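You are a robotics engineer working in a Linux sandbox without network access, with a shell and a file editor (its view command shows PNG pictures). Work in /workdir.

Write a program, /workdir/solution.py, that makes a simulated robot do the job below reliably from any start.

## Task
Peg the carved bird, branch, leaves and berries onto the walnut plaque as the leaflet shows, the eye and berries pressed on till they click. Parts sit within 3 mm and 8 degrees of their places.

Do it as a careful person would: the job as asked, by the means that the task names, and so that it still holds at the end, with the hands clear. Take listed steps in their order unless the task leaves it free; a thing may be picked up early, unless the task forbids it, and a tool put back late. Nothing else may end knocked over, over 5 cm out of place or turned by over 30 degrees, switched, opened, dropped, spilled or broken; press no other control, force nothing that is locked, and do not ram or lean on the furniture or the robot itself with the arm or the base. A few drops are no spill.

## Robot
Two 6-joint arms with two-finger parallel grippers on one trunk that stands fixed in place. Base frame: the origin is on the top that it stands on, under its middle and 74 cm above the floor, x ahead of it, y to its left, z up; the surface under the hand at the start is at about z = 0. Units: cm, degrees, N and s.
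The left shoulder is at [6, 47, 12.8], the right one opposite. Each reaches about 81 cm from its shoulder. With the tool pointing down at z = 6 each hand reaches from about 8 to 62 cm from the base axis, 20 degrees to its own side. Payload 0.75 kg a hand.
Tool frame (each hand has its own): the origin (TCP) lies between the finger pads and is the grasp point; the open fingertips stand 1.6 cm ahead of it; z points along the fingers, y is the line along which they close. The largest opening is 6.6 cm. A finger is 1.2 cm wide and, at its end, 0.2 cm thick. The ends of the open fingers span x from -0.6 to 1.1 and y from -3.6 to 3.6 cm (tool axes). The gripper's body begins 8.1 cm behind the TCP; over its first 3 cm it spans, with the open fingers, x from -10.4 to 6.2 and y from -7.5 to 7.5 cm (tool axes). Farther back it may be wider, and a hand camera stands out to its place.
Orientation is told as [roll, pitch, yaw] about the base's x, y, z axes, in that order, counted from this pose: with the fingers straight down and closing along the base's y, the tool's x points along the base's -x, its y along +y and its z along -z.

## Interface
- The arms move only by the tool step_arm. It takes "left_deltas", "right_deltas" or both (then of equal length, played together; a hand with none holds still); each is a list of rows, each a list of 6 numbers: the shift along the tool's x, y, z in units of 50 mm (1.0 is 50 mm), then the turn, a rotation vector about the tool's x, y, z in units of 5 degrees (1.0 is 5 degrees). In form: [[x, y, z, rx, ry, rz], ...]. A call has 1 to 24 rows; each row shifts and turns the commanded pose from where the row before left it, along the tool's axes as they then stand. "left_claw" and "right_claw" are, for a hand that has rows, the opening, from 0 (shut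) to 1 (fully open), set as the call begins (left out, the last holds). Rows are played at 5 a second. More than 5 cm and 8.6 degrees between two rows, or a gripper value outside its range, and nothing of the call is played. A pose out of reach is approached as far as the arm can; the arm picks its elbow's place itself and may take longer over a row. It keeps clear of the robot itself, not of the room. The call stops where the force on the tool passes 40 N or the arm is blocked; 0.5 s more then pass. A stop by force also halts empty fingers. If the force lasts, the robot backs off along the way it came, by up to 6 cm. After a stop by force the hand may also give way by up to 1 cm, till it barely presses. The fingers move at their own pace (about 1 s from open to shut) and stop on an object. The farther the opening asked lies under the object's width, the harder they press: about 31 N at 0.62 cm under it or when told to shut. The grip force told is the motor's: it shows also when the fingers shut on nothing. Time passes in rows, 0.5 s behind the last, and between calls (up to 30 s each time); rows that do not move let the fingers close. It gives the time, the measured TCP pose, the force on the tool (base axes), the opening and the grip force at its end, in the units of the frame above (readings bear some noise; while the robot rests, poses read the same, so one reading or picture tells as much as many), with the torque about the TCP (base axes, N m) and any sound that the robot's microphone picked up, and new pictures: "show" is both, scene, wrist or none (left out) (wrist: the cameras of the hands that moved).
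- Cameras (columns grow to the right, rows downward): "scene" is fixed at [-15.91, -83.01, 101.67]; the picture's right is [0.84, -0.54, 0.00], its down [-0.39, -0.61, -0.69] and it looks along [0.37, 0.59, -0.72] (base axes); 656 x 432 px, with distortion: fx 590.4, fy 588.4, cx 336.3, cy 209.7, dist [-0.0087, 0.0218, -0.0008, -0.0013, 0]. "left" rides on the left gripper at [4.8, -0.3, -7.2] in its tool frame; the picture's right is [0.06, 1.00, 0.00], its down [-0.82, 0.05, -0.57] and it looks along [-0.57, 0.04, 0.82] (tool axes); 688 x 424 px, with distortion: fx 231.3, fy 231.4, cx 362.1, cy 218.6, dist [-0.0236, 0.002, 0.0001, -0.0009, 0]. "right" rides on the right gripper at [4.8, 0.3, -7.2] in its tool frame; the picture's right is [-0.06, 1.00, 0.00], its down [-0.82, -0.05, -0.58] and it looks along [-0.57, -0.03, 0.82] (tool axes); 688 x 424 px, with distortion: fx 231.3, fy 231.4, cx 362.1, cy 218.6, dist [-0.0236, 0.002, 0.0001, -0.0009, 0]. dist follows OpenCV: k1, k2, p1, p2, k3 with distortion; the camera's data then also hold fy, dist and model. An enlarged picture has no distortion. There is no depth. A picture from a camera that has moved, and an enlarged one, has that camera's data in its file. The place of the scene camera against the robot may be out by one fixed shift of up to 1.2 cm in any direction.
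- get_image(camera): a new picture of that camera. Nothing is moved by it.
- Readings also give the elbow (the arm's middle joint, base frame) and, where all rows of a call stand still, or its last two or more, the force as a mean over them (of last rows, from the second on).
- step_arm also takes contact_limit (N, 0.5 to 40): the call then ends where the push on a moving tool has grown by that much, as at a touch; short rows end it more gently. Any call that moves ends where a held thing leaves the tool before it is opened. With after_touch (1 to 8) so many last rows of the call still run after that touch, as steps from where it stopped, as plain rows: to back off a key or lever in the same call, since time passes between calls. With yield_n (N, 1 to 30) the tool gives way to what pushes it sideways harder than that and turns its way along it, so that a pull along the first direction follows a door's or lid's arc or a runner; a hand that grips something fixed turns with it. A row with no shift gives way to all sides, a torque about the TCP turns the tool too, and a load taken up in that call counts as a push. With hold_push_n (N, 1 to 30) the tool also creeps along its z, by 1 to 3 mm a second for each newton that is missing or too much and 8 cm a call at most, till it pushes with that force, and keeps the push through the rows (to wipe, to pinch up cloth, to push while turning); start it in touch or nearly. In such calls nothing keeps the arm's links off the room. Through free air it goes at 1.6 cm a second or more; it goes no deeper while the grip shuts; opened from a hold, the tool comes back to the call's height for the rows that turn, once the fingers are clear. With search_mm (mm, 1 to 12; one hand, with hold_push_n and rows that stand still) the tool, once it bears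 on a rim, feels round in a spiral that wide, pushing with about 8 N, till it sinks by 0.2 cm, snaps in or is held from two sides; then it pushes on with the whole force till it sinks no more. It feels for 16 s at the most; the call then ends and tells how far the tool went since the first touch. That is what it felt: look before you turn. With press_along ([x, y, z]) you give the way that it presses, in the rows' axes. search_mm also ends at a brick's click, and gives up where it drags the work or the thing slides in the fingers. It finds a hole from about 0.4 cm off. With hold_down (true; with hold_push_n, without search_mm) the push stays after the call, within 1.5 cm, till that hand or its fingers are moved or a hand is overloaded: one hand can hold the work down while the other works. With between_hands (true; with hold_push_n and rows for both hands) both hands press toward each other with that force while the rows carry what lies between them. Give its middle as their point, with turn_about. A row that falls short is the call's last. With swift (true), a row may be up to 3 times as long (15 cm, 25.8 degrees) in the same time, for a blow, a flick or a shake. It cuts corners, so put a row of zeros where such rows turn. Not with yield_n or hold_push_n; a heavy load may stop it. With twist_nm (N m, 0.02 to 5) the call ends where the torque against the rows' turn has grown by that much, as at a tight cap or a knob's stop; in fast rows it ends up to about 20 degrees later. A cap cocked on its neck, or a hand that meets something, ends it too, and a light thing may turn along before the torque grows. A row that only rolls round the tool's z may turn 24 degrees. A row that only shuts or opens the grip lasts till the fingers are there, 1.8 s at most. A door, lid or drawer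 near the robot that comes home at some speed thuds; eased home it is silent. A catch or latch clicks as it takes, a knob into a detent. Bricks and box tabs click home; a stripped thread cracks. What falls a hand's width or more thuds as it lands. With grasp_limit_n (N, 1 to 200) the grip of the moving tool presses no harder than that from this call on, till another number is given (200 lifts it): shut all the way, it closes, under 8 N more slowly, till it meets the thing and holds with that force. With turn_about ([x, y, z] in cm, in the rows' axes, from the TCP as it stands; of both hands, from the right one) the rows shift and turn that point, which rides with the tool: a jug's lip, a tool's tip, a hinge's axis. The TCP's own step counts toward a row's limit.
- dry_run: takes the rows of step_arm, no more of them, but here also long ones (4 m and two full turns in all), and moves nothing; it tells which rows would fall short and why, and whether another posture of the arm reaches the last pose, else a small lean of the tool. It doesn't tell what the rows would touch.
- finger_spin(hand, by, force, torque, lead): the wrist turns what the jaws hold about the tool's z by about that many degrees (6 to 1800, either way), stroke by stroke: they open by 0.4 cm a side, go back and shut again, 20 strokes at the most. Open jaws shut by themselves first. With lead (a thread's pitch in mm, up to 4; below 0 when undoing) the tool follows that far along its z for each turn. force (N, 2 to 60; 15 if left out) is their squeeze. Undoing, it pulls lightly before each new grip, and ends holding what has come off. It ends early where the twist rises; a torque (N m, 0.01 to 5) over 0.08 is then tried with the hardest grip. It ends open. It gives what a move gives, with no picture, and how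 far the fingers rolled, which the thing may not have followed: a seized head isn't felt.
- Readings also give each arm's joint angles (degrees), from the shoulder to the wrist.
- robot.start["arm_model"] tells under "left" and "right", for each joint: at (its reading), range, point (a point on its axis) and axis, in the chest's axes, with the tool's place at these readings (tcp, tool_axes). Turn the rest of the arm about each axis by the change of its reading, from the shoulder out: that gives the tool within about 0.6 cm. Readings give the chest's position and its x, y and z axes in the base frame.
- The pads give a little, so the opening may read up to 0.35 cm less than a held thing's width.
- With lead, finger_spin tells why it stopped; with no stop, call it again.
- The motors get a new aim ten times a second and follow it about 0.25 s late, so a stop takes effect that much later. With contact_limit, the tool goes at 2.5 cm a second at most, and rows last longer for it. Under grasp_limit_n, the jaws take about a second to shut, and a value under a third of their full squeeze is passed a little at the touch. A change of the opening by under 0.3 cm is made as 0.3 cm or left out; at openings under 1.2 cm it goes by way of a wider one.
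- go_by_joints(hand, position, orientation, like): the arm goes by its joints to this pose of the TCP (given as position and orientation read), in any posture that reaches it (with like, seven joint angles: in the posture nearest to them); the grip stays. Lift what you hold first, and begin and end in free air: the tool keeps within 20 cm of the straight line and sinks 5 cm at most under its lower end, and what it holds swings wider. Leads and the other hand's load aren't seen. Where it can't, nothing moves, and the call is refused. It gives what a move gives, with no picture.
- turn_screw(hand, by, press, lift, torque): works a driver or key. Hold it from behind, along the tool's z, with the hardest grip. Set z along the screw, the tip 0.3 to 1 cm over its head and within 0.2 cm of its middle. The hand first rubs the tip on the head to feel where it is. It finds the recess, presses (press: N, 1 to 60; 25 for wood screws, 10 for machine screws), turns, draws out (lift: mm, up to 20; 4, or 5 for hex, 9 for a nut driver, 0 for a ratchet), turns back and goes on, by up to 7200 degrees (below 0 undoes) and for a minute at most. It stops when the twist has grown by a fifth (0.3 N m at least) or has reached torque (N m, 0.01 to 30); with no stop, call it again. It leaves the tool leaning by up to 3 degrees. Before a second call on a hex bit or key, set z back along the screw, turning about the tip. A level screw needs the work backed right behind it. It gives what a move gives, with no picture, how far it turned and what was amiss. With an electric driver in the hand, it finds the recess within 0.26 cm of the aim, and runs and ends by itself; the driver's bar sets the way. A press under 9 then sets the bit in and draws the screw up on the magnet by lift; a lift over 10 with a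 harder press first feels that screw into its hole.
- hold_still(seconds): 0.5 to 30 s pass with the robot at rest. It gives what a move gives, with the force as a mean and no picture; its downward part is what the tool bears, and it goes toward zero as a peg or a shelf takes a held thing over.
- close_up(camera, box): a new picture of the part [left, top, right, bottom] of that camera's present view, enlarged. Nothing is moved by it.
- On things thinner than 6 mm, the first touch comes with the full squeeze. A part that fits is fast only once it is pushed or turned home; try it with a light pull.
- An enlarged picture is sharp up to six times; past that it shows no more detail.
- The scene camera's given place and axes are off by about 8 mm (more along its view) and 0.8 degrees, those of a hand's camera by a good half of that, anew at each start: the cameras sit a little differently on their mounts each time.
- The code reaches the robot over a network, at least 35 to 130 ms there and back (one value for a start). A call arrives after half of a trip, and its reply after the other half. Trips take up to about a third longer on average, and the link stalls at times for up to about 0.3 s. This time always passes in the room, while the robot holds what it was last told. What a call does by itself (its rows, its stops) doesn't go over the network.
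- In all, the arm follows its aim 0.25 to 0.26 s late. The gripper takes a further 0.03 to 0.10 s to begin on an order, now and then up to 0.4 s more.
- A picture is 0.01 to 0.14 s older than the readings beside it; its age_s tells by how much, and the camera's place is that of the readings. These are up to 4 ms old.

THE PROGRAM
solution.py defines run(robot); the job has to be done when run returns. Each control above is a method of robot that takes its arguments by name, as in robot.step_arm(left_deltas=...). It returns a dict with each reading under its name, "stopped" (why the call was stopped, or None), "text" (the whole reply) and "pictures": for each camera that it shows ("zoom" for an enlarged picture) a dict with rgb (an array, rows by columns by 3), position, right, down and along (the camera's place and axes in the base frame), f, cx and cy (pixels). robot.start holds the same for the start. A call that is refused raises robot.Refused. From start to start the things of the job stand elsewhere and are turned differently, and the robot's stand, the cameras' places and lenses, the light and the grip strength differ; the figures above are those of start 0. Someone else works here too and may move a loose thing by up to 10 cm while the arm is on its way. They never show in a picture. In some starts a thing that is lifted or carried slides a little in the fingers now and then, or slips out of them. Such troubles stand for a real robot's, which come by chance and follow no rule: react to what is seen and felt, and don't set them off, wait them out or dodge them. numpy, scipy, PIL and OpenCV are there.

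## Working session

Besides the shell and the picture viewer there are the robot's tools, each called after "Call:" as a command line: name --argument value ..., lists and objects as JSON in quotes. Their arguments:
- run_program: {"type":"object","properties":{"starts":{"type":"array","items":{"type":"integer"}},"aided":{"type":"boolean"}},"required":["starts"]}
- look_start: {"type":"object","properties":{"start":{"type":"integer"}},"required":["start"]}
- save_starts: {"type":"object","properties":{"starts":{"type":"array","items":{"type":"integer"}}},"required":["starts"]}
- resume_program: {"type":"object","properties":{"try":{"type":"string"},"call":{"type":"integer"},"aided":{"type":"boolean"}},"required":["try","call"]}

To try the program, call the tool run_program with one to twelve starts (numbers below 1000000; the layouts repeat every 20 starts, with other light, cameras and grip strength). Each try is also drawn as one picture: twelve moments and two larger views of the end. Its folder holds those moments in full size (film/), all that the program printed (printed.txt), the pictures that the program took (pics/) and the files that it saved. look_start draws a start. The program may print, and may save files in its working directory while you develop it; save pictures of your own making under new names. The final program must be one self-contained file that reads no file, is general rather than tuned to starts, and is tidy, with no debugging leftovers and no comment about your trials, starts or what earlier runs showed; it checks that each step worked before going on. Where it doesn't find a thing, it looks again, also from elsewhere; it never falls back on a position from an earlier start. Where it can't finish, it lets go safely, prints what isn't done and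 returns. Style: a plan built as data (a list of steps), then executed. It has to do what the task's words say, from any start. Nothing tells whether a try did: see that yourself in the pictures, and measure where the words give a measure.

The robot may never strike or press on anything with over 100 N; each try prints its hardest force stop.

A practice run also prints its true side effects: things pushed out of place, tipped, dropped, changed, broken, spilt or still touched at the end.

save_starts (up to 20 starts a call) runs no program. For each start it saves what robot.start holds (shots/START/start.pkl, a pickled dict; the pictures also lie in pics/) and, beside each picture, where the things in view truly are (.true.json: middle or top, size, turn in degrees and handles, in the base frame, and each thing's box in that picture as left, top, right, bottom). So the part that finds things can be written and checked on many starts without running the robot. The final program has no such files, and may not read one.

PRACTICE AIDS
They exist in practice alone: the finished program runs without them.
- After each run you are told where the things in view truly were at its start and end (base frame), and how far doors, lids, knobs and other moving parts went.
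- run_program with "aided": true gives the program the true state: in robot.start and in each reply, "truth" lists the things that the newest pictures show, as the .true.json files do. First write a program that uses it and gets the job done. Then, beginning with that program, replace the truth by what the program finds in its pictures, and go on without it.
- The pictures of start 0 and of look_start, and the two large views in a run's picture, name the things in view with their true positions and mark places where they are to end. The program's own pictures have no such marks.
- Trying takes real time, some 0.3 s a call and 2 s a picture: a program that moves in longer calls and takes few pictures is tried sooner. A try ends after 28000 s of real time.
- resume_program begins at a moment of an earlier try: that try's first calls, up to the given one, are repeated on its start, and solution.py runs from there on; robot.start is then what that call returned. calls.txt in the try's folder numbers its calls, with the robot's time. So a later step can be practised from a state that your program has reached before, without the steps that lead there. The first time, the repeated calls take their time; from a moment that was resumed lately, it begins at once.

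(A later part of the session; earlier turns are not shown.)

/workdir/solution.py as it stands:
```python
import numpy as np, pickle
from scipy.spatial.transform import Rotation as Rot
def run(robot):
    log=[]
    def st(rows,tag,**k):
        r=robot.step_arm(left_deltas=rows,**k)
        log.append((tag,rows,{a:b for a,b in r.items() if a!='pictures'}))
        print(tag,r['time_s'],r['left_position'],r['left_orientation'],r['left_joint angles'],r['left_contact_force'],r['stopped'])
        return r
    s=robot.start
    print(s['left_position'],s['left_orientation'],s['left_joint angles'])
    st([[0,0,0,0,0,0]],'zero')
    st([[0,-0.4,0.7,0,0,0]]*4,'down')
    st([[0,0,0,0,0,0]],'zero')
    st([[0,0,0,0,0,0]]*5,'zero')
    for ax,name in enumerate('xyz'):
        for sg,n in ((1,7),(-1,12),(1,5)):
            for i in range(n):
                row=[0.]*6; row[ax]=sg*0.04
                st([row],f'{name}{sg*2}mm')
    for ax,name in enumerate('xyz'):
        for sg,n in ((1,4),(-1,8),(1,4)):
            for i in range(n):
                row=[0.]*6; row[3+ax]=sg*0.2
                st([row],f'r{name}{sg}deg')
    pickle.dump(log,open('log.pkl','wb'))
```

Call:
run_program --starts '[6]'

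```text
start 6: the program ran to its end; ended at 97 s after 124 calls; force stops 0; side effects: none; picture: runs/004_start6/film.png
truly, at the start (base frame, cm): carved branch middle [47.5, 3.2, 2.0], turned -104.0 degrees; carved bird body middle [26.3, 19.8, 2.4], turned 165.0 degrees; carved tail middle [31.4, 31.2, 2.0], turned 177.0 degrees; carved wing middle [45.3, 25.6, 1.9], turned -168.0 degrees; carved leaf middle [16.1, -32.4, 0.8], turned 177.0 degrees; carved leaf middle [28.9, -31.4, 2.0], turned -98.0 degrees; carved leaf middle [18.7, -16.4, 1.5], turned -15.0 degrees; carved leaf middle [17.3, -26.8, 0.8], turned -99.0 degrees; carved leaf middle [48.9, -6.2, 2.0], turned -155.0 degrees; eye bead middle [37.5, 21.3, 1.7], turned 175.0 degrees; wooden berry middle [47.0, -11.4, 2.0], turned -103.0 degrees; wooden berry middle [48.3, -23.4, 2.0], turned -117.0 degrees; wooden berry middle [39.4, -25.1, 2.0], turned 54.0 degrees; walnut plaque middle [32.7, 0.0, 2.6], turned -90.0 degrees; bird plaque project board middle [36.2, 0.0, 1.0], turned -90.0 degrees; leaflet middle [63.5, 0.0, 13.3], turned -90.0 degrees
truly, at the end (base frame, cm): carved branch middle [47.5, 3.2, 2.0], turned -104.0 degrees; carved bird body middle [26.3, 19.8, 2.4], turned 165.0 degrees; carved tail middle [31.4, 31.2, 2.0], turned 177.0 degrees; carved wing middle [45.3, 25.6, 1.9], turned -168.0 degrees; carved leaf middle [16.1, -32.4, 0.8], turned 177.0 degrees; carved leaf middle [28.9, -31.4, 2.0], turned -98.0 degrees; carved leaf middle [18.7, -16.4, 1.5], turned -15.0 degrees; carved leaf middle [17.3, -26.8, 0.8], turned -99.0 degrees; carved leaf middle [48.9, -6.2, 2.0], turned -155.0 degrees; eye bead middle [37.5, 21.3, 1.7], turned 175.0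 degrees; wooden berry middle [47.0, -11.4, 2.0], turned -103.0 degrees; wooden berry middle [48.3, -23.4, 2.0], turned -117.0 degrees; wooden berry middle [39.4, -25.1, 2.0], turned 54.0 degrees; walnut plaque middle [32.7, 0.0, 2.6], turned -90.0 degrees; bird plaque project board middle [36.2, 0.0, 1.0], turned -90.0 degrees; leaflet middle [63.5, 0.0, 13.3], turned -90.0 degrees
9.91] [1.8, -1.8, -0.2] [58.2, 31.4, 0.0, 69.1, -2.4, 80.1, 58.5] [13.2, -21.0, 1.6] None
ry-1deg 81.5 [33.05, 4.94, 9.9] [2.0, -2.9, -0.2] [58.6, 31.1, 0.0, 69.6, -3.5, 79.5, 59.1] [13.7, -20.4, 2.2] None
ry1deg 82.3 [32.83, 4.9, 9.87] [1.8, -2.2, -0.1] [58.6, 31.1, 0.0, 69.7, -2.8, 79.7, 58.9] [1.8, -3.2, -4.6] None
ry1deg 83.0 [32.75, 5.02, 10.12] [1.9, -1.3, -0.1] [58.3, 31.1, 0.0, 69.2, -2.1, 80.7, 58.5] [-4.6, 7.6, -7.1] None
ry1deg 83.8 [32.77, 5.06, 10.49] [1.5, -0.3, -0.1] [57.9, 31.0, 0.0, 68.5, -1.0, 81.6, 57.9] [-7.7, 10.8, -6.1] None
ry1deg 84.6 [32.86, 5.02, 10.97] [1.1, 0.3, 0.0] [57.5, 31.0, 0.0, 67.6, -0.4, 82.5, 57.5] [-9.7, 15.5, -5.2] None
rz1deg 85.3 [32.87, 5.0, 10.99] [1.0, 0.4, -1.0] [57.5, 31.0, 0.0, 67.5, -0.1, 82.5, 56.4] [-2.8, 3.3, 0.3] None
rz1deg 86.1 [32.88, 5.0, 11.0] [1.0, 0.4, -2.0] [57.4, 31.0, 0.0, 67.5, -0.1, 82.5, 55.4] [-6.0, 8.2, -3.2] None
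rz1deg 86.9 [32.89, 5.0, 11.01] [0.9, 0.4, -3.0] [57.4, 31.1, 0.0, 67.5, -0.1, 82.5, 54.4] [-6.3, 7.8, -3.2] None
rz1deg 87.7 [32.9, 4.99, 11.02] [0.9, 0.4, -3.7] [57.4, 31.1, 0.0, 67.5, -0.1, 82.5, 53.7] [-6.5, 8.4, -3.0] None
rz-1deg 88.4 [32.9, 4.99, 11.02] [0.9, 0.4, -3.4] [57.4, 31.1, 0.0, 67.4, -0.1, 82.5, 54.0] [-7.5, 11.7, -4.4] None
rz-1deg 89.2 [32.9, 4.99, 11.04] [0.9, 0.4, -2.4] [57.4, 31.1, 0.0, 67.4, -0.1, 82.6, 55.0] [-7.2, 12.4, -5.1] None
rz-1deg 90.0 [32.91, 4.98, 11.05] [0.9, 0.4, -1.4] [57.4, 31.1, 0.0, 67.4, -0.1, 82.6, 56.0] [-5.6, 8.9, -3.9] None
rz-1deg 90.7 [32.91, 4.98, 11.06] [0.9, 0.4, -0.5] [57.4, 31.1, 0.0, 67.3, -0.1, 82.6, 56.9] [-1.9, 1.5, 0.2] None
rz-1deg 91.5 [32.92, 4.97, 11.06] [0.9, 0.3, 0.6] [57.4, 31.1, 0.0, 67.3, -0.1, 82.6, 58.0] [-5.9, 9.0, -3.5] None
rz-1deg 92.3 [32.92, 4.96, 11.07] [0.9, 0.3, 1.5] [57.4, 31.1, 0.0, 67.3, -0.2, 82.6, 58.9] [-5.0, 9.9, -3.5] None
rz-1deg 93.0 [32.96, 4.94, 11.11] [0.9, 0.3, 2.8] [57.4, 31.1, 0.0, 67.3, -0.2, 82.6, 60.2] [-5.4, 10.1, -3.7] None
rz-1deg 93.8 [32.97, 4.93, 11.12] [0.9, 0.3, 3.7] [57.4, 31.1, 0.0, 67.2, -0.2, 82.6, 61.1] [-5.7, 8.2, -2.4] None
rz1deg 94.6 [32.97, 4.92, 11.13] [0.8, 0.3, 3.4] [57.4, 31.1, 0.0, 67.2, -0.2, 82.6, 60.8] [-5.5, 8.6, -2.9] None
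rz1deg 95.3 [32.98, 4.91, 11.13] [0.8, 0.3, 2.0] [57.4, 31.1, 0.0, 67.2, -0.2, 82.6, 59.4] [0.5, -2.7, 2.4] None
rz1deg 96.1 [32.98, 4.92, 11.13] [0.8, 0.3, 1.1] [57.4, 31.1, 0.0, 67.2, -0.2, 82.6, 58.5] [-1.9, 1.1, -0.7] None
rz1deg 96.9 [32.98, 4.92, 11.13] [0.8, 0.3, 0.4] [57.4, 31.1, 0.0, 67.2, -0.2, 82.6, 57.8] [3.6, -5.3, 2.0] None
```

```bash
cd /workdir; ls runs/004_start6; head -110 runs/004_start6/printed.txt | sed 's/ None//; s/, /,/g'
```

```text
calls.txt
film
film.png
log.pkl
pics
printed.txt
solution.py
[33.08,12.81,25.2] [0.6,0.5,0.0] [51.6,16.8,0.0,62.8,0.0,101.1,51.5]
zero 0.8 [33.08,12.8,25.2] [0.6,0.5,-0.1] [51.6,16.8,0.0,62.8,0.0,101.1,51.5] [6.6,-8.2,6.4]
down 2.1 [33.34,5.41,11.28] [0.7,0.4,-0.1] [56.7,30.5,0.0,67.9,0.0,82.5,56.5] [-11.4,17.0,-2.3]
zero 2.9 [33.35,5.33,11.18] [0.6,0.4,-0.1] [56.8,30.7,0.0,67.8,0.0,82.3,56.6] [-9.4,16.5,-2.4]
zero 4.5 [33.36,5.29,11.2] [0.5,0.3,-0.1] [56.8,30.7,0.0,67.7,0.0,82.3,56.6] [-9.0,14.5,-1.9]
x2mm 5.2 [33.19,5.14,11.21] [0.5,0.3,-0.1] [57.0,30.7,0.0,67.7,0.0,82.2,56.8] [0.9,-1.3,2.5]
x2mm 6.0 [32.97,5.0,11.18] [0.5,0.3,-0.1] [57.3,30.7,0.0,67.7,0.0,82.2,57.2] [2.6,-1.3,1.3]
x2mm 6.8 [32.77,4.97,11.03] [0.6,0.4,-0.1] [57.5,30.7,0.0,68.0,0.0,82.0,57.4] [7.4,-11.5,4.7]
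x2mm 7.6 [32.6,4.98,10.88] [0.8,0.5,-0.1] [57.7,30.7,0.0,68.3,0.0,82.0,57.5] [8.9,-12.8,4.5]
x2mm 8.3 [32.32,5.02,10.62] [1.1,0.7,-0.1] [57.9,30.7,0.0,68.9,0.0,81.8,57.8] [9.7,-15.9,2.6]
x2mm 9.1 [32.08,5.05,10.38] [1.4,0.8,-0.1] [58.1,30.7,0.0,69.3,0.0,81.7,58.0] [11.6,-17.3,2.8]
x2mm 9.9 [31.84,5.01,10.28] [1.5,0.9,-0.1] [58.4,30.7,0.0,69.6,0.0,81.6,58.2] [12.6,-17.7,2.5]
x-2mm 10.6 [31.82,5.03,10.24] [1.6,0.9,-0.1] [58.4,30.6,0.0,69.7,0.0,81.5,58.2] [11.1,-18.6,2.7]
x-2mm 11.4 [31.82,5.04,10.25] [1.5,0.9,-0.1] [58.4,30.6,0.0,69.7,0.0,81.5,58.2] [0.4,-3.4,-2.7]
x-2mm 12.2 [31.95,5.02,10.34] [1.4,0.9,0.0] [58.3,30.6,0.0,69.6,0.0,81.5,58.2] [-6.4,9.7,-6.4]
x-2mm 12.9 [32.2,5.07,10.47] [1.2,0.7,0.0] [58.0,30.6,0.0,69.3,0.0,81.6,58.0] [-8.1,10.2,-7.4]
x-2mm 13.7 [32.36,5.11,10.54] [1.2,0.7,0.0] [57.8,30.6,0.0,69.1,0.0,81.7,57.8] [-7.9,9.9,-5.6]
x-2mm 14.5 [32.59,5.12,10.74] [1.0,0.6,0.0] [57.6,30.6,0.0,68.8,0.0,81.8,57.6] [-8.4,12.3,-6.6]
x-2mm 15.2 [32.94,5.12,11.02] [0.6,0.4,0.0] [57.3,30.6,0.0,68.2,0.0,82.0,57.3] [-10.7,15.2,-5.0]
x-2mm 16.0 [33.0,5.06,11.19] [0.5,0.3,0.0] [57.2,30.6,0.0,67.9,0.0,82.1,57.2] [-11.8,16.6,-5.0]
x-2mm 16.8 [33.24,5.09,11.3] [0.3,0.2,0.0] [57.0,30.6,0.0,67.6,0.0,82.2,57.0] [-13.4,18.6,-5.9]
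x-2mm 17.6 [33.4,4.98,11.31] [0.2,0.1,0.0] [56.9,31.0,0.0,66.9,0.0,82.3,56.8] [-12.4,18.5,-5.2]
x-2mm 18.3 [33.55,4.99,11.38] [0.3,0.1,0.0] [56.7,31.2,0.0,66.6,0.0,82.5,56.7] [-13.4,18.4,-5.5]
x-2mm 19.1 [33.75,4.98,11.36] [0.3,0.2,0.0] [56.6,31.4,0.0,66.2,0.0,82.7,56.5] [-13.3,19.0,-4.9]
x2mm 19.9 [33.77,4.97,11.36] [0.3,0.2,0.0] [56.6,31.5,0.0,66.1,0.0,82.7,56.5] [-6.9,10.2,-3.4]
x2mm 20.6 [33.71,4.93,11.36] [0.3,0.2,-0.1] [56.6,31.5,0.0,66.1,0.0,82.7,56.5] [4.6,-6.0,4.9]
x2mm 21.4 [33.45,4.94,11.16] [0.5,0.3,-0.1] [56.9,31.5,0.0,66.5,0.0,82.7,56.7] [8.2,-10.2,4.5]
x2mm 22.2 [33.38,4.91,11.11] [0.6,0.4,-0.1] [56.9,31.5,0.0,66.6,0.0,82.7,56.8] [7.5,-11.0,4.7]
x2mm 22.9 [33.19,4.93,10.91] [0.8,0.5,-0.1] [57.1,31.5,0.0,67.0,0.0,82.5,57.0] [8.8,-12.8,4.8]
y2mm 23.7 [33.07,5.07,10.58] [1.1,0.7,-0.1] [57.1,31.4,0.0,67.6,0.0,82.2,57.0] [9.4,-14.7,4.0]
y2mm 24.5 [32.96,5.28,10.2] [1.5,0.9,-0.1] [57.1,31.4,0.0,68.4,0.0,82.0,57.0] [11.7,-19.1,2.6]
y2mm 25.2 [32.88,5.49,9.96] [1.7,1.1,0.0] [57.1,31.3,0.0,69.1,0.0,81.6,57.0] [12.8,-20.3,1.2]
y2mm 26.0 [32.84,5.7,9.98] [1.8,1.1,0.0] [57.0,30.9,0.0,69.8,0.0,81.4,56.9] [13.3,-20.4,1.8]
y2mm 26.8 [32.88,5.89,10.03] [1.8,1.1,0.0] [56.9,30.6,0.0,70.3,0.0,81.3,56.8] [12.3,-20.3,2.1]
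y2mm 27.6 [32.9,5.99,9.99] [1.7,1.1,0.0] [56.7,30.3,0.0,70.8,0.0,81.0,56.7] [11.8,-19.9,1.6]
y2mm 28.3 [32.85,6.22,9.95] [1.7,1.1,0.0] [56.7,29.9,0.0,71.5,0.0,80.6,56.6] [13.0,-21.3,1.2]
y-2mm 29.1 [32.86,6.23,9.95] [1.7,1.1,0.0] [56.6,29.9,0.0,71.5,0.0,80.6,56.6] [2.4,-4.1,-4.2]
y-2mm 29.9 [32.89,6.15,10.05] [1.5,1.0,0.0] [56.6,29.9,0.0,71.3,0.0,80.6,56.6] [-3.9,6.1,-7.6]
y-2mm 30.6 [33.02,5.94,10.53] [1.1,0.7,0.0] [56.6,29.9,0.0,70.4,0.0,81.0,56.6] [-7.4,10.8,-6.4]
y-2mm 31.4 [33.04,5.78,10.77] [0.9,0.6,-0.1] [56.7,29.9,0.0,69.9,0.0,81.3,56.6] [-7.7,13.7,-5.8]
y-2mm 32.2 [33.01,5.62,10.95] [0.7,0.4,-0.1] [56.8,29.9,0.0,69.6,0.0,81.4,56.7] [-9.7,15.4,-4.3]
y-2mm 32.9 [32.96,5.37,11.35] [0.3,0.2,-0.1] [57.1,29.9,0.0,68.8,0.0,81.7,56.9] [-10.9,17.7,-4.8]
y-2mm 33.7 [32.92,5.2,11.39] [0.3,0.2,-0.1] [57.2,30.1,0.0,68.4,0.0,81.9,57.1] [-11.1,18.5,-5.3]
y-2mm 34.5 [32.87,5.01,11.36] [0.3,0.2,-0.1] [57.4,30.4,0.0,67.9,0.0,82.0,57.3] [-11.6,19.1,-5.4]
y-2mm 35.2 [33.02,4.75,11.44] [0.3,0.2,-0.1] [57.4,30.9,0.0,66.9,0.0,82.5,57.3] [-12.0,17.5,-6.1]
y-2mm 36.0 [33.08,4.57,11.5] [0.3,0.2,-0.1] [57.4,31.4,0.0,66.0,0.0,83.0,57.3] [-11.6,19.9,-5.3]
y-2mm 36.8 [33.0,4.37,11.47] [0.3,0.2,-0.1] [57.6,31.7,0.0,65.5,0.0,83.1,57.5] [-11.8,19.0,-5.7]
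y-2mm 37.5 [33.06,4.17,11.42] [0.3,0.2,-0.1] [57.7,32.2,0.0,64.8,0.0,83.4,57.6] [-11.3,19.1,-5.1]
y2mm 38.3 [33.02,4.13,11.47] [0.3,0.2,-0.1] [57.8,32.2,0.0,64.6,0.0,83.6,57.7] [-3.0,5.3,0.8]
y2mm 39.1 [32.9,4.29,11.06] [0.7,0.4,-0.1] [57.8,32.2,0.0,65.4,0.0,83.2,57.7] [6.8,-11.2,4.4]
y2mm 39.9 [32.83,4.51,10.67] [1.1,0.7,0.0] [57.7,32.2,0.0,66.2,0.0,82.9,57.7] [9.5,-15.8,4.5]
y2mm 40.6 [32.93,4.72,10.35] [1.3,0.8,0.1] [57.5,32.2,0.0,66.8,0.0,82.6,57.5] [10.1,-16.8,2.6]
y2mm 41.4 [32.87,4.98,9.97] [1.7,1.1,0.1] [57.4,32.2,0.0,67.6,0.0,82.2,57.4] [12.4,-21.4,2.0]
z2mm 42.2 [32.89,4.96,9.86] [1.6,1.0,0.1] [57.4,32.2,0.0,67.8,0.0,82.0,57.4] [11.8,-20.5,2.1]
z2mm 42.9 [32.92,4.96,9.81] [1.5,1.0,0.1] [57.4,32.1,0.0,68.0,0.0,81.7,57.4] [9.7,-15.0,1.3]
z2mm 43.7 [32.95,4.9,9.81] [1.3,0.8,0.1] [57.4,32.1,0.0,68.0,0.0,81.4,57.4] [10.7,-15.5,2.8]
z2mm 44.5 [32.97,4.88,9.73] [1.2,0.7,0.1] [57.4,32.1,0.0,68.2,0.0,81.1,57.4] [10.0,-15.6,4.1]
z2mm 45.2 [32.96,4.87,9.56] [1.1,0.7,0.1] [57.4,32.1,0.0,68.5,0.0,80.7,57.4] [10.7,-14.6,2.7]
z2mm 46.0 [32.97,4.89,9.45] [1.1,0.7,0.1] [57.4,32.1,0.0,68.8,0.0,80.4,57.4] [10.1,-14.3,4.0]
z2mm 46.8 [33.01,4.85,9.42] [0.9,0.6,0.1] [57.4,32.1,0.0,68.9,0.0,80.1,57.4] [9.2,-13.9,3.4]
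z-2mm 47.5 [33.0,4.86,9.41] [0.9,0.6,0.1] [57.3,32.1,0.0,68.9,0.0,80.1,57.3] [5.2,-7.4,0.5]
z-2mm 48.3 [32.98,4.89,9.42] [1.0,0.6,0.1] [57.3,32.0,0.0,68.9,0.0,80.2,57.3] [1.7,-4.2,-2.6]
z-2mm 49.1 [32.9,5.0,9.41] [1.3,0.8,0.1] [57.3,32.0,0.0,68.9,0.0,80.6,57.3] [-2.7,3.5,-4.6]
z-2mm 49.9 [32.87,5.09,9.45] [1.5,0.9,0.1] [57.3,32.0,0.0,68.9,0.0,80.9,57.3] [-2.5,3.8,-6.4]
z-2mm 50.6 [32.84,5.17,9.51] [1.8,1.1,0.1] [57.3,32.0,0.0,68.8,0.0,81.3,57.3] [-3.8,4.8,-7.4]
z-2mm 51.4 [32.85,5.15,9.74] [1.7,1.1,0.1] [57.3,32.0,0.0,68.4,0.0,81.7,57.3] [-4.9,6.1,-7.1]
z-2mm 52.2 [32.84,5.18,9.77] [1.8,1.1,0.1] [57.3,32.0,0.0,68.4,0.0,81.8,57.3] [1.2,-2.1,-5.9]
z-2mm 52.9 [32.8,5.22,9.8] [1.9,1.2,0.1] [57.3,31.9,0.0,68.3,0.0,82.1,57.3] [-2.4,4.1,-8.8]
z-2mm 53.7 [32.85,5.15,10.1] [1.8,1.2,0.1] [57.3,31.9,0.0,67.8,0.0,82.5,57.3] [-2.8,4.9,-8.8]
z-2mm 54.5 [32.88,5.08,10.38] [1.8,1.1,0.1] [57.3,31.9,0.0,67.3,0.0,82.9,57.3] [-3.1,6.9,-8.4]
z-2mm 55.2 [32.89,5.06,10.65] [1.8,1.1,0.1] [57.3,31.9,0.0,66.8,0.0,83.4,57.3] [-4.3,6.4,-7.6]
z-2mm 56.0 [32.87,5.08,10.74] [1.9,1.2,0.1] [57.3,31.9,0.0,66.6,0.0,83.7,57.3] [-2.2,6.2,-8.1]
z2mm 56.8 [32.89,5.04,10.77] [1.7,1.1,0.1] [57.3,31.8,0.0,66.6,0.0,83.6,57.3] [9.5,-15.2,1.7]
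z2mm 57.5 [32.89,5.05,10.77] [1.7,1.0,0.1] [57.3,31.8,0.0,66.6,0.0,83.5,57.3] [8.0,-12.6,0.8]
z2mm 58.3 [32.99,4.93,10.8] [1.4,0.9,0.1] [57.3,31.8,0.0,66.7,0.0,83.2,57.3] [7.1,-10.7,0.8]
z2mm 59.1 [33.02,4.86,10.7] [1.1,0.7,0.1] [57.3,31.8,0.0,66.8,0.0,82.8,57.3] [10.2,-16.4,3.7]
z2mm 59.9 [32.99,4.9,10.51] [1.1,0.7,0.1] [57.3,31.8,0.0,67.2,0.0,82.4,57.3] [10.6,-15.8,4.3]
rx1deg 60.6 [32.97,4.84,10.29] [0.8,0.7,0.1] [57.3,31.8,0.0,67.7,0.2,81.7,57.3] [11.2,-18.9,3.0]
rx1deg 61.4 [32.94,4.83,9.9] [0.2,1.0,0.2] [57.1,31.6,0.0,68.7,0.8,80.4,57.1] [13.1,-21.0,1.5]
rx1deg 62.2 [32.96,4.9,9.92] [-1.0,1.0,0.2] [56.8,30.7,0.0,70.2,1.4,78.8,56.7] [12.7,-20.9,1.4]
rx1deg 62.9 [32.96,4.91,9.93] [-2.0,0.9,0.2] [56.6,30.1,0.0,71.3,1.9,77.6,56.3] [12.5,-19.8,0.7]
rx-1deg 63.7 [32.95,5.09,10.12] [-1.4,1.1,0.1] [56.6,30.0,0.0,70.9,1.7,78.5,56.3] [-5.6,6.9,-7.8]
rx-1deg 64.5 [33.02,5.19,10.52] [-0.9,0.9,0.0] [56.6,30.0,0.0,70.2,1.3,79.5,56.4] [-6.3,12.1,-6.7]
rx-1deg 65.2 [33.05,5.16,11.08] [-0.4,0.5,0.0] [56.9,30.0,0.0,69.1,0.7,80.8,56.7] [-9.5,15.3,-5.6]
rx-1deg 66.1 [32.99,5.16,11.44] [0.2,0.1,-0.1] [57.2,30.1,0.0,68.2,0.0,81.9,57.1] [-10.9,19.2,-4.5]
rx-1deg 66.9 [32.98,5.2,11.45] [1.5,0.3,-0.1] [57.4,30.9,0.0,66.8,-0.5,83.7,57.3] [-11.4,19.6,-4.5]
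rx-1deg 67.6 [32.92,5.14,11.43] [2.2,0.4,-0.1] [57.6,31.5,0.0,66.0,-0.8,84.6,57.5] [-11.6,20.0,-5.6]
rx-1deg 68.4 [32.98,5.17,11.39] [3.3,0.4,-0.1] [57.7,32.3,0.0,64.7,-1.4,86.0,57.7] [-11.5,19.9,-5.6]
rx-1deg 69.2 [32.98,5.15,11.38] [4.4,0.4,-0.1] [58.0,33.1,0.0,63.4,-1.9,87.5,57.9] [-11.0,20.1,-5.1]
rx1deg 70.0 [33.05,4.94,11.37] [3.8,0.3,-0.1] [58.0,33.1,0.0,63.4,-1.8,87.0,57.9] [3.5,-6.1,4.1]
rx1deg 70.7 [32.97,4.88,10.7] [3.3,0.6,-0.1] [57.9,33.1,0.0,64.6,-1.3,85.4,57.9] [9.6,-15.9,4.5]
rx1deg 71.5 [32.85,4.9,9.99] [3.0,1.0,0.0] [57.8,33.1,0.0,66.0,-0.7,83.9,57.8] [13.3,-21.2,2.9]
rx1deg 72.3 [32.85,4.89,9.96] [2.0,0.9,0.0] [57.6,32.5,0.0,67.1,-0.2,82.6,57.6] [11.8,-20.9,1.7]
ry1deg 73.0 [32.76,5.02,9.98] [2.0,1.8,0.1] [57.3,32.5,0.0,67.1,0.5,83.1,57.3] [-3.7,4.9,-6.8]
ry1deg 73.8 [32.84,5.06,10.47] [1.6,2.7,0.2] [56.8,32.4,0.0,66.2,1.4,84.2,56.7] [-5.8,9.0,-6.2]
ry1deg 74.6 [32.85,5.04,10.58] [1.1,3.4,0.2] [56.5,32.4,0.0,66.0,2.3,84.4,56.3] [-8.4,11.9,-6.3]
ry1deg 75.3 [32.78,5.0,11.06] [0.8,4.4,0.2] [56.2,32.4,0.0,65.1,3.2,85.6,56.0] [-10.7,15.7,-6.1]
ry-1deg 76.1 [33.05,4.94,11.06] [0.6,3.6,0.1] [56.2,32.4,0.0,65.1,2.7,85.0,56.0] [4.4,-6.4,3.2]
ry-1deg 76.9 [33.13,4.9,11.04] [1.0,2.5,0.1] [56.6,32.4,0.0,65.1,1.6,84.6,56.4] [8.8,-11.7,4.3]
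ry-1deg 77.7 [33.14,4.91,10.55] [1.2,1.9,0.0] [56.8,32.4,0.0,66.0,1.0,83.6,56.6] [10.8,-14.9,4.5]
ry-1deg 78.4 [33.16,4.88,10.39] [1.6,1.0,0.0] [57.2,32.4,0.0,66.4,0.0,83.1,57.1] [11.8,-16.6,3.5]
ry-1deg 79.2 [33.05,4.88,9.92] [1.8,0.4,0.0] [57.6,32.4,0.0,67.3,-0.7,82.1,57.6] [11.8,-20.4,1.6]
ry-1deg 80.0 [33.04,4.87,9.89] [2.1,-0.7,-0.1] [58.0,32.1,0.0,67.8,-1.7,81.4,58.1] [13.6,-20.6,1.9]
ry-1deg 80.7 [33.05,4.94,9.91] [1.8,-1.8,-0.2] [58.2,31.4,0.0,69.1,-2.4,80.1,58.5] [13.2,-21.0,1.6]
ry-1deg 81.5 [33.05,4.94,9.9] [2.0,-2.9,-0.2] [58.6,31.1,0.0,69.6,-3.5,79.5,59.1] [13.7,-20.4,2.2]
ry1deg 82.3 [32.83,4.9,9.87] [1.8,-2.2,-0.1] [58.6,31.1,0.0,69.7,-2.8,79.7,58.9] [1.8,-3.2,-4.6]
ry1deg 83.0 [32.75,5.02,10.12] [1.9,-1.3,-0.1] [58.3,31.1,0.0,69.2,-2.1,80.7,58.5] [-4.6,7.6,-7.1]
ry1deg 83.8 [32.77,5.06,10.49] [1.5,-0.3,-0.1] [57.9,31.0,0.0,68.5,-1.0,81.6,57.9] [-7.7,10.8,-6.1]
ry1deg 84.6 [32.86,5.02,10.97] [1.1,0.3,0.0] [57.5,31.0,0.0,67.6,-0.4,82.5,57.5] [-9.7,15.5,-5.2]
rz1deg 85.3 [32.87,5.0,10.99] [1.0,0.4,-1.0] [57.5,31.0,0.0,67.5,-0.1,82.5,56.4] [-2.8,3.3,0.3]
```

```bash
cd /workdir; python3 -c "import matplotlib; print(matplotlib.__version__)"; python3 -c "import numba" ; which gcc g++; cat > kin.py <<'E'
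import numpy as np
from scipy.spatial.transform import Rotation as Rot
DOWN=np.diag([-1.,1,-1])
J=[0,1,3,4,5,6]
def rv(v): return Rot.from_rotvec(v).as_matrix()
def pose(R,p):
    T=np.eye(4);T[:3,:3]=R;T[:3,3]=p;return T
def read_pose(r,h):
    return pose(Rot.from_euler('xyz',r[h+'_orientation'],degrees=True).as_matrix()@DOWN,r[h+'_position'])
class Kin:
    def __init__(s,start,h):
        m=start['arm_model'][h]
        s.q0=np.radians(np.array(m['at'])[J]); s.pt=np.array(m['point'])[J]+np.array(start['chest position'])*[0,0,1]
        s.ax=np.array(m['axis'])[J]; s.ax/=np.linalg.norm(s.ax,axis=1)[:,None]
        s.T0=pose(Rot.from_matrix(np.array(m['tool_axes']).T).as_matrix(),np.array(m['tcp'])+np.array(start['chest position'])*[0,0,1])
        s.lim=np.radians(np.array(m['range'])[J])
    def fk(s,q,jac=False):
        T=np.eye(4);A=[];P=[]
        for i in range(6):
            A.append(T[:3,:3]@s.ax[i]);P.append(T[:3,:3]@s.pt[i]+T[:3,3])
            R=rv(s.ax[i]*(q[i]-s.q0[i]));T=T@pose(R,s.pt[i]-R@s.pt[i])
        T=T@s.T0
        if not jac: return T
        A=np.array(A);P=np.array(P)
        return T,np.vstack([np.cross(A,T[:3,3]-P).T,A.T])
    def ik(s,T,q):
        q=q.copy()
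        for _ in range(50):
            F,Jm=s.fk(q,True)
            e=np.r_[T[:3,3]-F[:3,3],Rot.from_matrix(T[:3,:3]@F[:3,:3].T).as_rotvec()]
            if abs(e).max()<1e-6:break
            q+=np.clip(np.linalg.solve(Jm,e),-.3,.3)
        return q
E
cat > an1.py <<'E'
from kin import *
import pickle
st=pickle.load(open('shots/6/start.pkl','rb'));log=pickle.load(open('runs/004_start6/log.pkl','rb'))
k=Kin(st,'left');C=read_pose(st,'left');q=k.q0
np.set_printoptions(precision=2,suppress=True,linewidth=200)
print(k.T0,C)
pq=q;pc=q
for tag,rows,r in log[:100]:
    for row in rows: C=C@pose(rv(np.radians(np.array(row[3:])*5)),np.array(row[:3])*5)
    qc=k.ik(C,q); T=read_pose(r,'left'); q=k.ik(T,q)
    F,Jm=k.fk(q,True); Jm[:3]/=100
    tau=Jm.T@np.r_[r['left_contact_force'],r['left_torque']]
    print(tag.ljust(7),'dq',np.degrees(q-pq),'err',np.degrees(qc-q),'tau',tau)
    pq=q;pc=qc
E
python3 an1.py | sed 's/  */ /g' | head -75
```

```text
[[-1. 0. -0.01 33.08]
 [ 0. 1. 0.01 12.79]
 [ 0.01 0.01 -1. 25.19]
 [ 0. 0. 0. 1. ]] [[-1. 0. -0.01 33.08]
 [ 0. 1. 0.01 12.81]
 [ 0.01 0.01 -1. 25.2 ]
 [ 0. 0. 0. 1. ]]
zero dq [-0.03 -0.01 -0. 0.05 0.02 -0.06] err [-0.01 -0.02 0.03 0. -0.01 0.09] tau [-0.03 -1.16 -3.08 -0.13 -1.76 -0.01]
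down dq [ 5.08 13.7 5. -0.07 -18.68 5.07] err [ 0.59 0.41 -0.38 0.15 -0.06 0.67] tau [ 0.13 1.81 6.01 0. 4.44 -0.04]
zero dq [ 0.02 0.13 -0.02 0.06 -0.19 0.01] err [ 0.57 0.28 -0.36 0.09 0.13 0.66] tau [-0.55 1.89 5.72 -0.29 4.17 -0.05]
zero dq [ 0.03 -0.03 0.01 -0.03 -0.12 0.03] err [ 0.55 0.31 -0.36 0.12 0.25 0.63] tau [-0.17 1.55 5.05 -0.07 3.73 -0.04]
x2mm dq [ 0.26 0.07 -0.14 0. 0.07 0.26] err [0.48 0. 0.18 0.12 0.02 0.56] tau [ 0.06 -0.9 -0.75 -0.04 0.06 -0.08]
x2mm dq [ 0.3 0.01 0.05 0. -0.05 0.3 ] err [ 0.38 -0.24 0.53 0.12 -0.09 0.46] tau [-0.71 -0.51 -0.81 -0.3 -0.32 -0.03]
x2mm dq [ 0.2 -0.03 0.33 0.03 -0.17 0.19] err [ 0.37 -0.45 0.59 0.09 -0.08 0.46] tau [-0.01 -2.18 -4.33 -0.03 -2.32 -0.02]
x2mm dq [ 0.17 0. 0.29 -0.02 -0.07 0.17] err [ 0.4 -0.69 0.69 0.12 -0.17 0.48] tau [-0.32 -2.13 -4.76 -0.13 -2.69 -0.01]
x2mm dq [ 0.24 -0.03 0.56 0.01 -0.17 0.24] err [ 0.35 -0.89 0.51 0.1 -0.15 0.44] tau [ 0.16 -1.3 -5.01 0.04 -3.32 -0.05]
x2mm dq [ 0.24 -0.01 0.48 -0.07 -0.17 0.25] err [ 0.3 -1.11 0.41 0.18 -0.13 0.38] tau [-0.3 -1.53 -5.7 -0.15 -3.79 -0.05]
x2mm dq [ 0.25 -0.06 0.29 0.04 -0.1 0.24] err [ 0.26 -1.28 0.49 0.14 -0.19 0.34] tau [-0.66 -1.38 -5.81 -0.28 -3.91 -0.06]
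x-2mm dq [ 0.03 0.02 0.04 -0.05 0.02 0.04] err [ 0.03 -1.07 0.07 0.19 -0.06 0.11] tau [ 0.16 -1.53 -5.91 0.06 -3.95 -0.02]
x-2mm dq [-0.03 -0.09 0.13 0.05 -0.12 -0.03] err [-0.14 -0.76 -0.44 0.13 0.22 -0.05] tau [ 0.71 1.29 0.03 0.29 -0.6 -0. ]
x-2mm dq [-0.14 0.08 -0.32 0.05 0.15 -0.04] err [-0.2 -0.61 -0.5 0.08 0.22 -0.2 ] tau [0.13 3.08 4.43 0.08 1.92 0.04]
x-2mm dq [-0.25 -0.06 -0.15 -0.07 -0.06 -0.23] err [-0.14 -0.31 -0.74 0.15 0.44 -0.16] tau [0.68 3.57 5.01 0.26 2.16 0.04]
x-2mm dq [-0.18 0.08 -0.28 -0. 0.19 -0.18] err [-0.16 -0.16 -0.86 0.15 0.41 -0.18] tau [0.68 2.66 4.39 0.28 2.1 0.02]
x-2mm dq [-0.24 0.01 -0.4 0.02 0.17 -0.24] err [-0.11 0.07 -0.85 0.13 0.39 -0.13] tau [0.17 3.18 5.23 0.1 2.55 0.08]
x-2mm dq [-0.36 -0.03 -0.5 0.04 0.08 -0.36] err [ 0.05 0.33 -0.75 0.09 0.47 0.04] tau [0.32 2.45 5.67 0.15 3.33 0.07]
x-2mm dq [-0.01 0.02 -0.36 -0.03 0.2 -0. ] err [-0.13 0.56 -0.8 0.11 0.43 -0.15] tau [0.41 2.54 6.15 0.16 3.77 0.06]
x-2mm dq [-0.26 0.03 -0.26 0.02 0.01 -0.26] err [-0.06 0.78 -0.95 0.09 0.59 -0.08] tau [0.51 2.91 6.92 0.21 4.19 0.04]
x-2mm dq [-0.07 0.29 -0.51 -0.03 0.08 -0.07] err [-0.18 0.74 -0.86 0.11 0.68 -0.2 ] tau [0.1 2.53 6.51 0.06 4.04 0.04]
x-2mm dq [-0.13 0.21 -0.49 -0.06 0.36 -0.12] err [-0.24 0.78 -0.8 0.17 0.49 -0.27] tau [0.53 2.71 6.71 0.24 4.16 0.03]
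x-2mm dq [-0.22 0.32 -0.5 0.08 0.24 -0.23] err [-0.21 0.71 -0.72 0.08 0.43 -0.23] tau [0.3 2.41 6.61 0.1 4.24 0.02]
x2mm dq [-0.01 0.04 -0.07 -0. 0.03 -0.01] err [-0.01 0.41 -0.22 0.09 0.22 -0.03] tau [ 0.08 1.55 3.61 -0. 2.12 -0.01]
x2mm dq [ 0.08 0. -0. -0. 0. -0.02] err [0.09 0.16 0.2 0.09 0.05 0.18] tau [-0.24 -2.3 -2.98 -0.13 -1.22 -0.03]
x2mm dq [ 0.25 -0.1 0.56 -0.02 -0.24 0.25] err [0.03 0.02 0.06 0.12 0.12 0.12] tau [-0.61 -2.07 -4.07 -0.27 -2.19 -0.04]
x2mm dq [ 0.07 0.1 -0.06 0.03 0.11 0.07] err [ 0.15 -0.32 0.53 0.09 -0.16 0.24] tau [-0.1 -2.18 -4.2 -0.05 -2.25 -0.04]
x2mm dq [ 0.18 -0.03 0.44 -0.02 -0.19 0.18] err [ 0.16 -0.53 0.5 0.11 -0.14 0.25] tau [-0.19 -2.35 -4.84 -0.09 -2.74 -0.03]
y2mm dq [ 0.03 -0.01 0.67 0.01 -0.29 0.02] err [ 0.01 -0.89 0.46 0.11 -0.1 0.1 ] tau [ 0.06 -1.98 -5.07 -0.01 -3.06 -0.02]
y2mm dq [-0. -0.04 0.81 -0.05 -0.33 -0. ] err [-0.11 -1.23 0.28 0.16 -0.02 -0.02] tau [ 0.28 -1.52 -6.02 0.1 -4.1 -0.01]
y2mm dq [-0.08 -0.17 0.77 0.06 -0.32 0.01] err [-0.15 -1.42 0.12 0.09 0.05 -0.16] tau [ 0.12 -0.88 -6.05 0.08 -4.39 0.02]
y2mm dq [-0.07 -0.37 0.6 -0.06 -0.14 -0.06] err [-0.21 -1.41 0.13 0.15 -0.05 -0.22] tau [-0.08 -1.23 -6.39 -0.05 -4.51 0.06]
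y2mm dq [-0.16 -0.32 0.44 -0.01 -0.12 -0.16] err [-0.18 -1.46 0.29 0.15 -0.17 -0.19] tau [ 0.35 -1.29 -6.27 0.17 -4.32 0.05]
y2mm dq [-0.1 -0.2 0.42 0.05 -0.3 -0.11] err [-0.2 -1.61 0.47 0.1 -0.1 -0.21] tau [ 0.46 -1.01 -5.97 0.23 -4.18 0.05]
y2mm dq [-0.1 -0.45 0.84 -0. -0.39 -0.1 ] err [-0.24 -1.52 0.22 0.1 0.05 -0.24] tau [ 0.35 -0.91 -6.41 0.16 -4.58 0.07]
y-2mm dq [-0.02 -0.01 0.01 -0. -0. -0.02] err [-0.09 -1.16 -0.38 0.1 0.29 -0.09] tau [ 0.14 1.92 -0.02 0.05 -0.97 -0.02]
y-2mm dq [ 0.01 -0.03 -0.15 0.03 -0.04 0.01] err [ 0.03 -0.77 -0.82 0.08 0.56 0.03] tau [-0.04 3.49 3.64 -0.04 0.98 -0.01]
y-2mm dq [ 0.02 -0.04 -0.87 -0.03 0.42 0.03] err [ 0.13 -0.36 -0.55 0.11 0.39 0.12] tau [ 0.14 3.03 4.77 0.03 2.18 -0.02]
y-2mm dq [ 0.07 0.05 -0.56 0.03 0.28 -0.03] err [ 0.19 -0.05 -0.6 0.09 0.35 0.28] tau [-0.51 2.77 5.21 -0.26 2.7 -0.02]
y-2mm dq [ 0.15 -0.02 -0.32 -0.06 0.06 0.16] err [ 0.16 0.34 -0.9 0.14 0.53 0.24] tau [-0.15 2.1 5.44 -0.09 3.27 0. ]
y-2mm dq [ 0.18 -0.08 -0.64 0.05 0.28 0.18] err [ 0.1 0.79 -0.87 0.09 0.5 0.18] tau [-0.17 2.24 6.07 -0.13 3.7 -0.06]
y-2mm dq [ 0.14 0.25 -0.5 0. 0.25 0.14] err [ 0.08 0.91 -1. 0.09 0.51 0.16] tau [-0.35 2.63 6.52 -0.15 3.99 0.01]
y-2mm dq [ 0.17 0.3 -0.45 0. 0.15 0.17] err [ 0.04 0.98 -1.18 0.09 0.62 0.12] tau [-0.21 2.65 6.67 -0.1 4.1 -0.05]
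y-2mm dq [ 0.02 0.64 -1.24 0. 0.6 0.02] err [ 0.14 0.72 -0.59 0.09 0.28 0.23] tau [ 0.35 2.94 6.5 0.12 3.83 -0.01]
y-2mm dq [ 0.05 0.4 -0.79 0. 0.39 0.05] err [ 0.21 0.71 -0.45 0.1 0.16 0.3 ] tau [-0.42 2.58 6.66 -0.18 4.21 -0.05]
y-2mm dq [ 0.2 0.3 -0.44 0. 0.15 0.2 ] err [ 0.13 0.8 -0.66 0.1 0.28 0.22] tau [-0.04 2.77 6.59 -0.07 4.06 -0.06]
y-2mm dq [ 0.06 0.48 -0.72 0. 0.24 0.06] err [ 0.19 0.71 -0.62 0.1 0.32 0.28] tau [-0.33 2.48 6.34 -0.14 4.02 -0. ]
y2mm dq [ 0.06 0.01 -0.12 0. 0.11 0.06] err [ 0.01 0.31 0.17 0.1 -0.07 0.09] tau [-0.13 -0.24 1.28 -0.06 1.3 -0.02]
y2mm dq [ 0.04 0.02 0.76 -0.04 -0.33 0.04] err [-0.15 -0.1 0.07 0.14 -0. -0.07] tau [ 0.12 -2.04 -4.03 0.07 -2.2 -0.01]
y2mm dq [-0.08 0.01 0.74 0.04 -0.25 0.01] err [-0.19 -0.5 -0.01 0.1 -0.02 -0.2 ] tau [ 0.17 -2.24 -5.39 0.11 -3.25 0.03]
y2mm dq [-0.21 0.01 0.61 -0.03 -0.39 -0.11] err [-0.1 -0.89 0.02 0.12 0.11 -0.21] tau [ 0.2 -1.4 -5.21 0.11 -3.52 0.05]
y2mm dq [-0.12 -0.03 0.8 0.03 -0.27 -0.13] err [-0.1 -1.23 -0.14 0.08 0.13 -0.2 ] tau [ 0.47 -1.31 -6.38 0.22 -4.53 0.07]
z2mm dq [ 0.01 -0. 0.22 -0.03 -0.35 0.01] err [-0.11 -1.17 -0.08 0.11 0.13 -0.21] tau [ 0.54 -1.37 -6.18 0.21 -4.33 0.01]
z2mm dq [-0.05 -0.01 0.11 0.05 -0.19 -0.06] err [-0.06 -1.09 0.09 0.06 -0.02 -0.16] tau [-0.05 -0.76 -4.46 -0.03 -3.14 0.01]
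z2mm dq [ 0.03 -0.07 0.11 -0.06 -0.32 0.05] err [-0.09 -0.96 0.26 0.12 -0.05 -0.2 ] tau [-0.35 -1.57 -5.17 -0.1 -3.35 0.02]
z2mm dq [ 0.01 -0.01 0.18 -0.03 -0.3 0.01] err [-0.09 -0.88 0.35 0.15 -0.09 -0.21] tau [-0.05 -2.26 -5.52 0.01 -3.32 0.05]
z2mm dq [-0.01 0.01 0.31 0.05 -0.41 -0.01] err [-0.09 -0.82 0.31 0.1 -0.02 -0.2 ] tau [-0.6 -1.53 -4.98 -0.19 -3.19 0.03]
z2mm dq [-0.02 0.02 0.18 -0. -0.2 -0.02] err [-0.07 -0.77 0.39 0.1 -0.16 -0.18] tau [-0.39 -2.19 -5.24 -0.19 -3.08 -0.01]
z2mm dq [-0.02 -0.04 0.12 0.02 -0.3 -0.03] err [-0.04 -0.66 0.54 0.08 -0.19 -0.15] tau [-0.18 -1.9 -4.9 -0.04 -2.95 0.06]
z-2mm dq [ 0. -0.03 0.06 0. -0.04 0. ] err [-0.05 -0.7 0.21 0.08 0.19 -0.16] tau [-0.22 -0.6 -2.51 -0.04 -1.85 0.03]
z-2mm dq [ 0.02 -0.02 0.01 -0.05 0.09 0.03] err [-0.07 -0.76 -0.06 0.13 0.43 -0.19] tau [ 0.4 0.75 -0.79 0.15 -1.3 0.02]
z-2mm dq [ 0.01 -0.02 0.05 0.01 0.32 0. ] err [-0.08 -0.81 -0.39 0.12 0.45 -0.19] tau [0.15 2.06 2.08 0.06 0.47 0.04]
z-2mm dq [-0.02 -0.05 0.01 -0.02 0.26 -0.02] err [-0.06 -0.83 -0.67 0.15 0.53 -0.17] tau [-0. 2.96 2.64 0.02 0.49 0.03]
z-2mm dq [-0.02 0.07 -0.23 0.01 0.52 -0.03] err [-0.04 -0.97 -0.72 0.14 0.35 -0.14] tau [0.25 3.49 3.29 0.13 0.77 0.05]
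z-2mm dq [-0.02 -0.11 -0.26 0.05 0.29 -0.03] err [-0.02 -0.92 -0.73 0.09 0.41 -0.12] tau [0.37 3.41 3.66 0.14 1.15 0.04]
z-2mm dq [ 0.01 -0.01 -0.03 -0.05 0.13 0.02] err [-0.03 -0.97 -0.98 0.14 0.62 -0.14] tau [ 0.04 2.44 0.66 0. -0.95 0.02]
z-2mm dq [ 0. -0.03 -0.01 0.03 0.17 -0.01] err [-0.03 -1. -1.26 0.11 0.79 -0.13] tau [-0.08 4.12 3.35 -0.03 0.49 -0.02]
z-2mm dq [-0.03 0.01 -0.6 0.05 0.51 -0.03] err [-0.01 -1.06 -0.96 0.06 0.63 -0.1 ] tau [-0.11 4.15 3.57 -0.1 0.68 -0.03]Traceback (most recent call last):
  File "<string>", line 1, in <module>
    import matplotlib; print(matplotlib.__version__)
    ^^^^^^^^^^^^^^^^^
ModuleNotFoundError: No module named 'matplotlib'
Traceback (most recent call last):
  File "<string>", line 1, in <module>
    import numba
ModuleNotFoundError: No module named 'numba'
which: no gcc in (/usr/local/sbin:/usr/local/bin:/usr/sbin:/usr/bin:/sbin:/bin)
which: no g++ in (/usr/local/sbin:/usr/local/bin:/usr/sbin:/usr/bin:/sbin:/bin)
```

```bash
cd /workdir; cat > dev_base.py <<'E'
import numpy as np, pickle, cv2
from scipy.spatial.transform import Rotation as Rot
DOWN=np.diag([-1.,1,-1])
def rv(v): return Rot.from_rotvec(v).as_matrix()
def pose(R,p):
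    T=np.eye(4);T[:3,:3]=R;T[:3,3]=p;return T
def read_pose(r,h):
    return pose(Rot.from_euler('xyz',r[h+'_orientation'],degrees=True).as_matrix()@DOWN,r[h+'_position'])
def tool(p,yaw=0,pitch=0,roll=0):
    return pose(Rot.from_euler('xyz',[roll,pitch,yaw],degrees=True).as_matrix()@DOWN,p)
class Bot:
    def __init__(s,robot):
        s.robot=robot;s.r=robot.start;s.shots=[];s.truth=robot.start.get('truth')
    def T(s,h): return read_pose(s.r,h)
    def goto(s,h,T,**k):
        C=s.T(h);w=Rot.from_matrix(C[:3,:3].T@T[:3,:3]).as_rotvec();d=T[:3,3]-C[:3,3]
        n=int(max(np.linalg.norm(d)/3.5,np.degrees(np.linalg.norm(w))/8))+1
        rows=[list((C[:3,:3]@rv(w*i/n)).T@d/n/5)+list(np.degrees(w)/n/5) for i in range(n)]+[[0.]*6]
        for i in range(0,len(rows),24):
            s.r=s.robot.step_arm(**{h+'_deltas':rows[i:i+24]},**k)
            if s.r['stopped']: print('stopped',s.r['stopped']);break
    def claw(s,h,v,**k):
        s.r=s.robot.step_arm(**{h+'_deltas':[[0.]*6]*2,h+'_claw':v},**k)
    def zoom(s,h,box,tag=''):
        r=s.robot.close_up(camera=h,box=[int(b) for b in box]);p=dict(r['pictures']['zoom'])
        p['rgb']=cv2.imencode('.png',p['rgb'][...,::-1])[1]
        p.update(tag=tag,hand=h,read={k:v for k,v in s.r.items() if k not in('pictures','text','truth')},truth=r.get('truth'))
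        s.shots.append(p);return p
    def px(s,h,P):
        c=s.robot.start['pictures'][h];T0=read_pose(s.robot.start,h)
        Tc=s.T(h)@np.linalg.inv(T0)@pose(np.array([c['right'],c['down'],c['along']]).T,c['position'])
        X=Tc[:3,:3].T@(np.array(P)-Tc[:3,3]);x=X[:2]/X[2];r2=x@x;x=x*(1+c['dist'][0]*r2+c['dist'][1]*r2*r2)
        return x*c['f']+[c['cx'],c['cy']],X[2]
    def zoom_at(s,h,P,half,tag=''):
        u,z=s.px(h,P);a=max(half*231/z*1.3,36);b=a*1.63
        box=np.array([u[0]-b,u[1]-a,u[0]+b,u[1]+a]);box=np.clip(box,0,[688,424,688,424])
        return s.zoom(h,box,tag)
    def save(s): pickle.dump((s.shots,{k:v for k,v in s.robot.start.items() if k!='pictures'}),open('shots.pkl','wb'))
E
cat dev_base.py > solution.py; cat >> solution.py <<'E'
def run(robot):
    b=Bot(robot)
    b.goto('right',tool([25,-32,25]))
    for (x,y,z,yaw,pitch,roll) in [(33,0,16,0,0,0),(33,0,16,0,15,0),(26,0,12,0,0,0),(33,6,16,-60,0,0),(33,-3,16,90,0,0),(32,3,16,-120,0,0),(32,0,16,-180,0,0),(30,0,14,-180,-20,0),(28,0,12,0,-25,0),(36,5,9,0,0,0),(36,-5,9,0,0,0),(28,-5,9,0,0,0),(28,5,9,0,0,0)]:
        if yaw==-120: b.goto('left',tool([x,y,z],-10))
        if yaw==0 and pitch==-25: b.goto('left',tool([x,y,z],-90))
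        b.goto('left',tool([x,y,z],yaw,pitch,roll))
        print(b.r['left_position'],b.r['left_orientation'],b.r['left_joint angles'])
        b.zoom('left',[150,0,570,250],'plaque')
    b.save()
E
```

```text
(no output)
```

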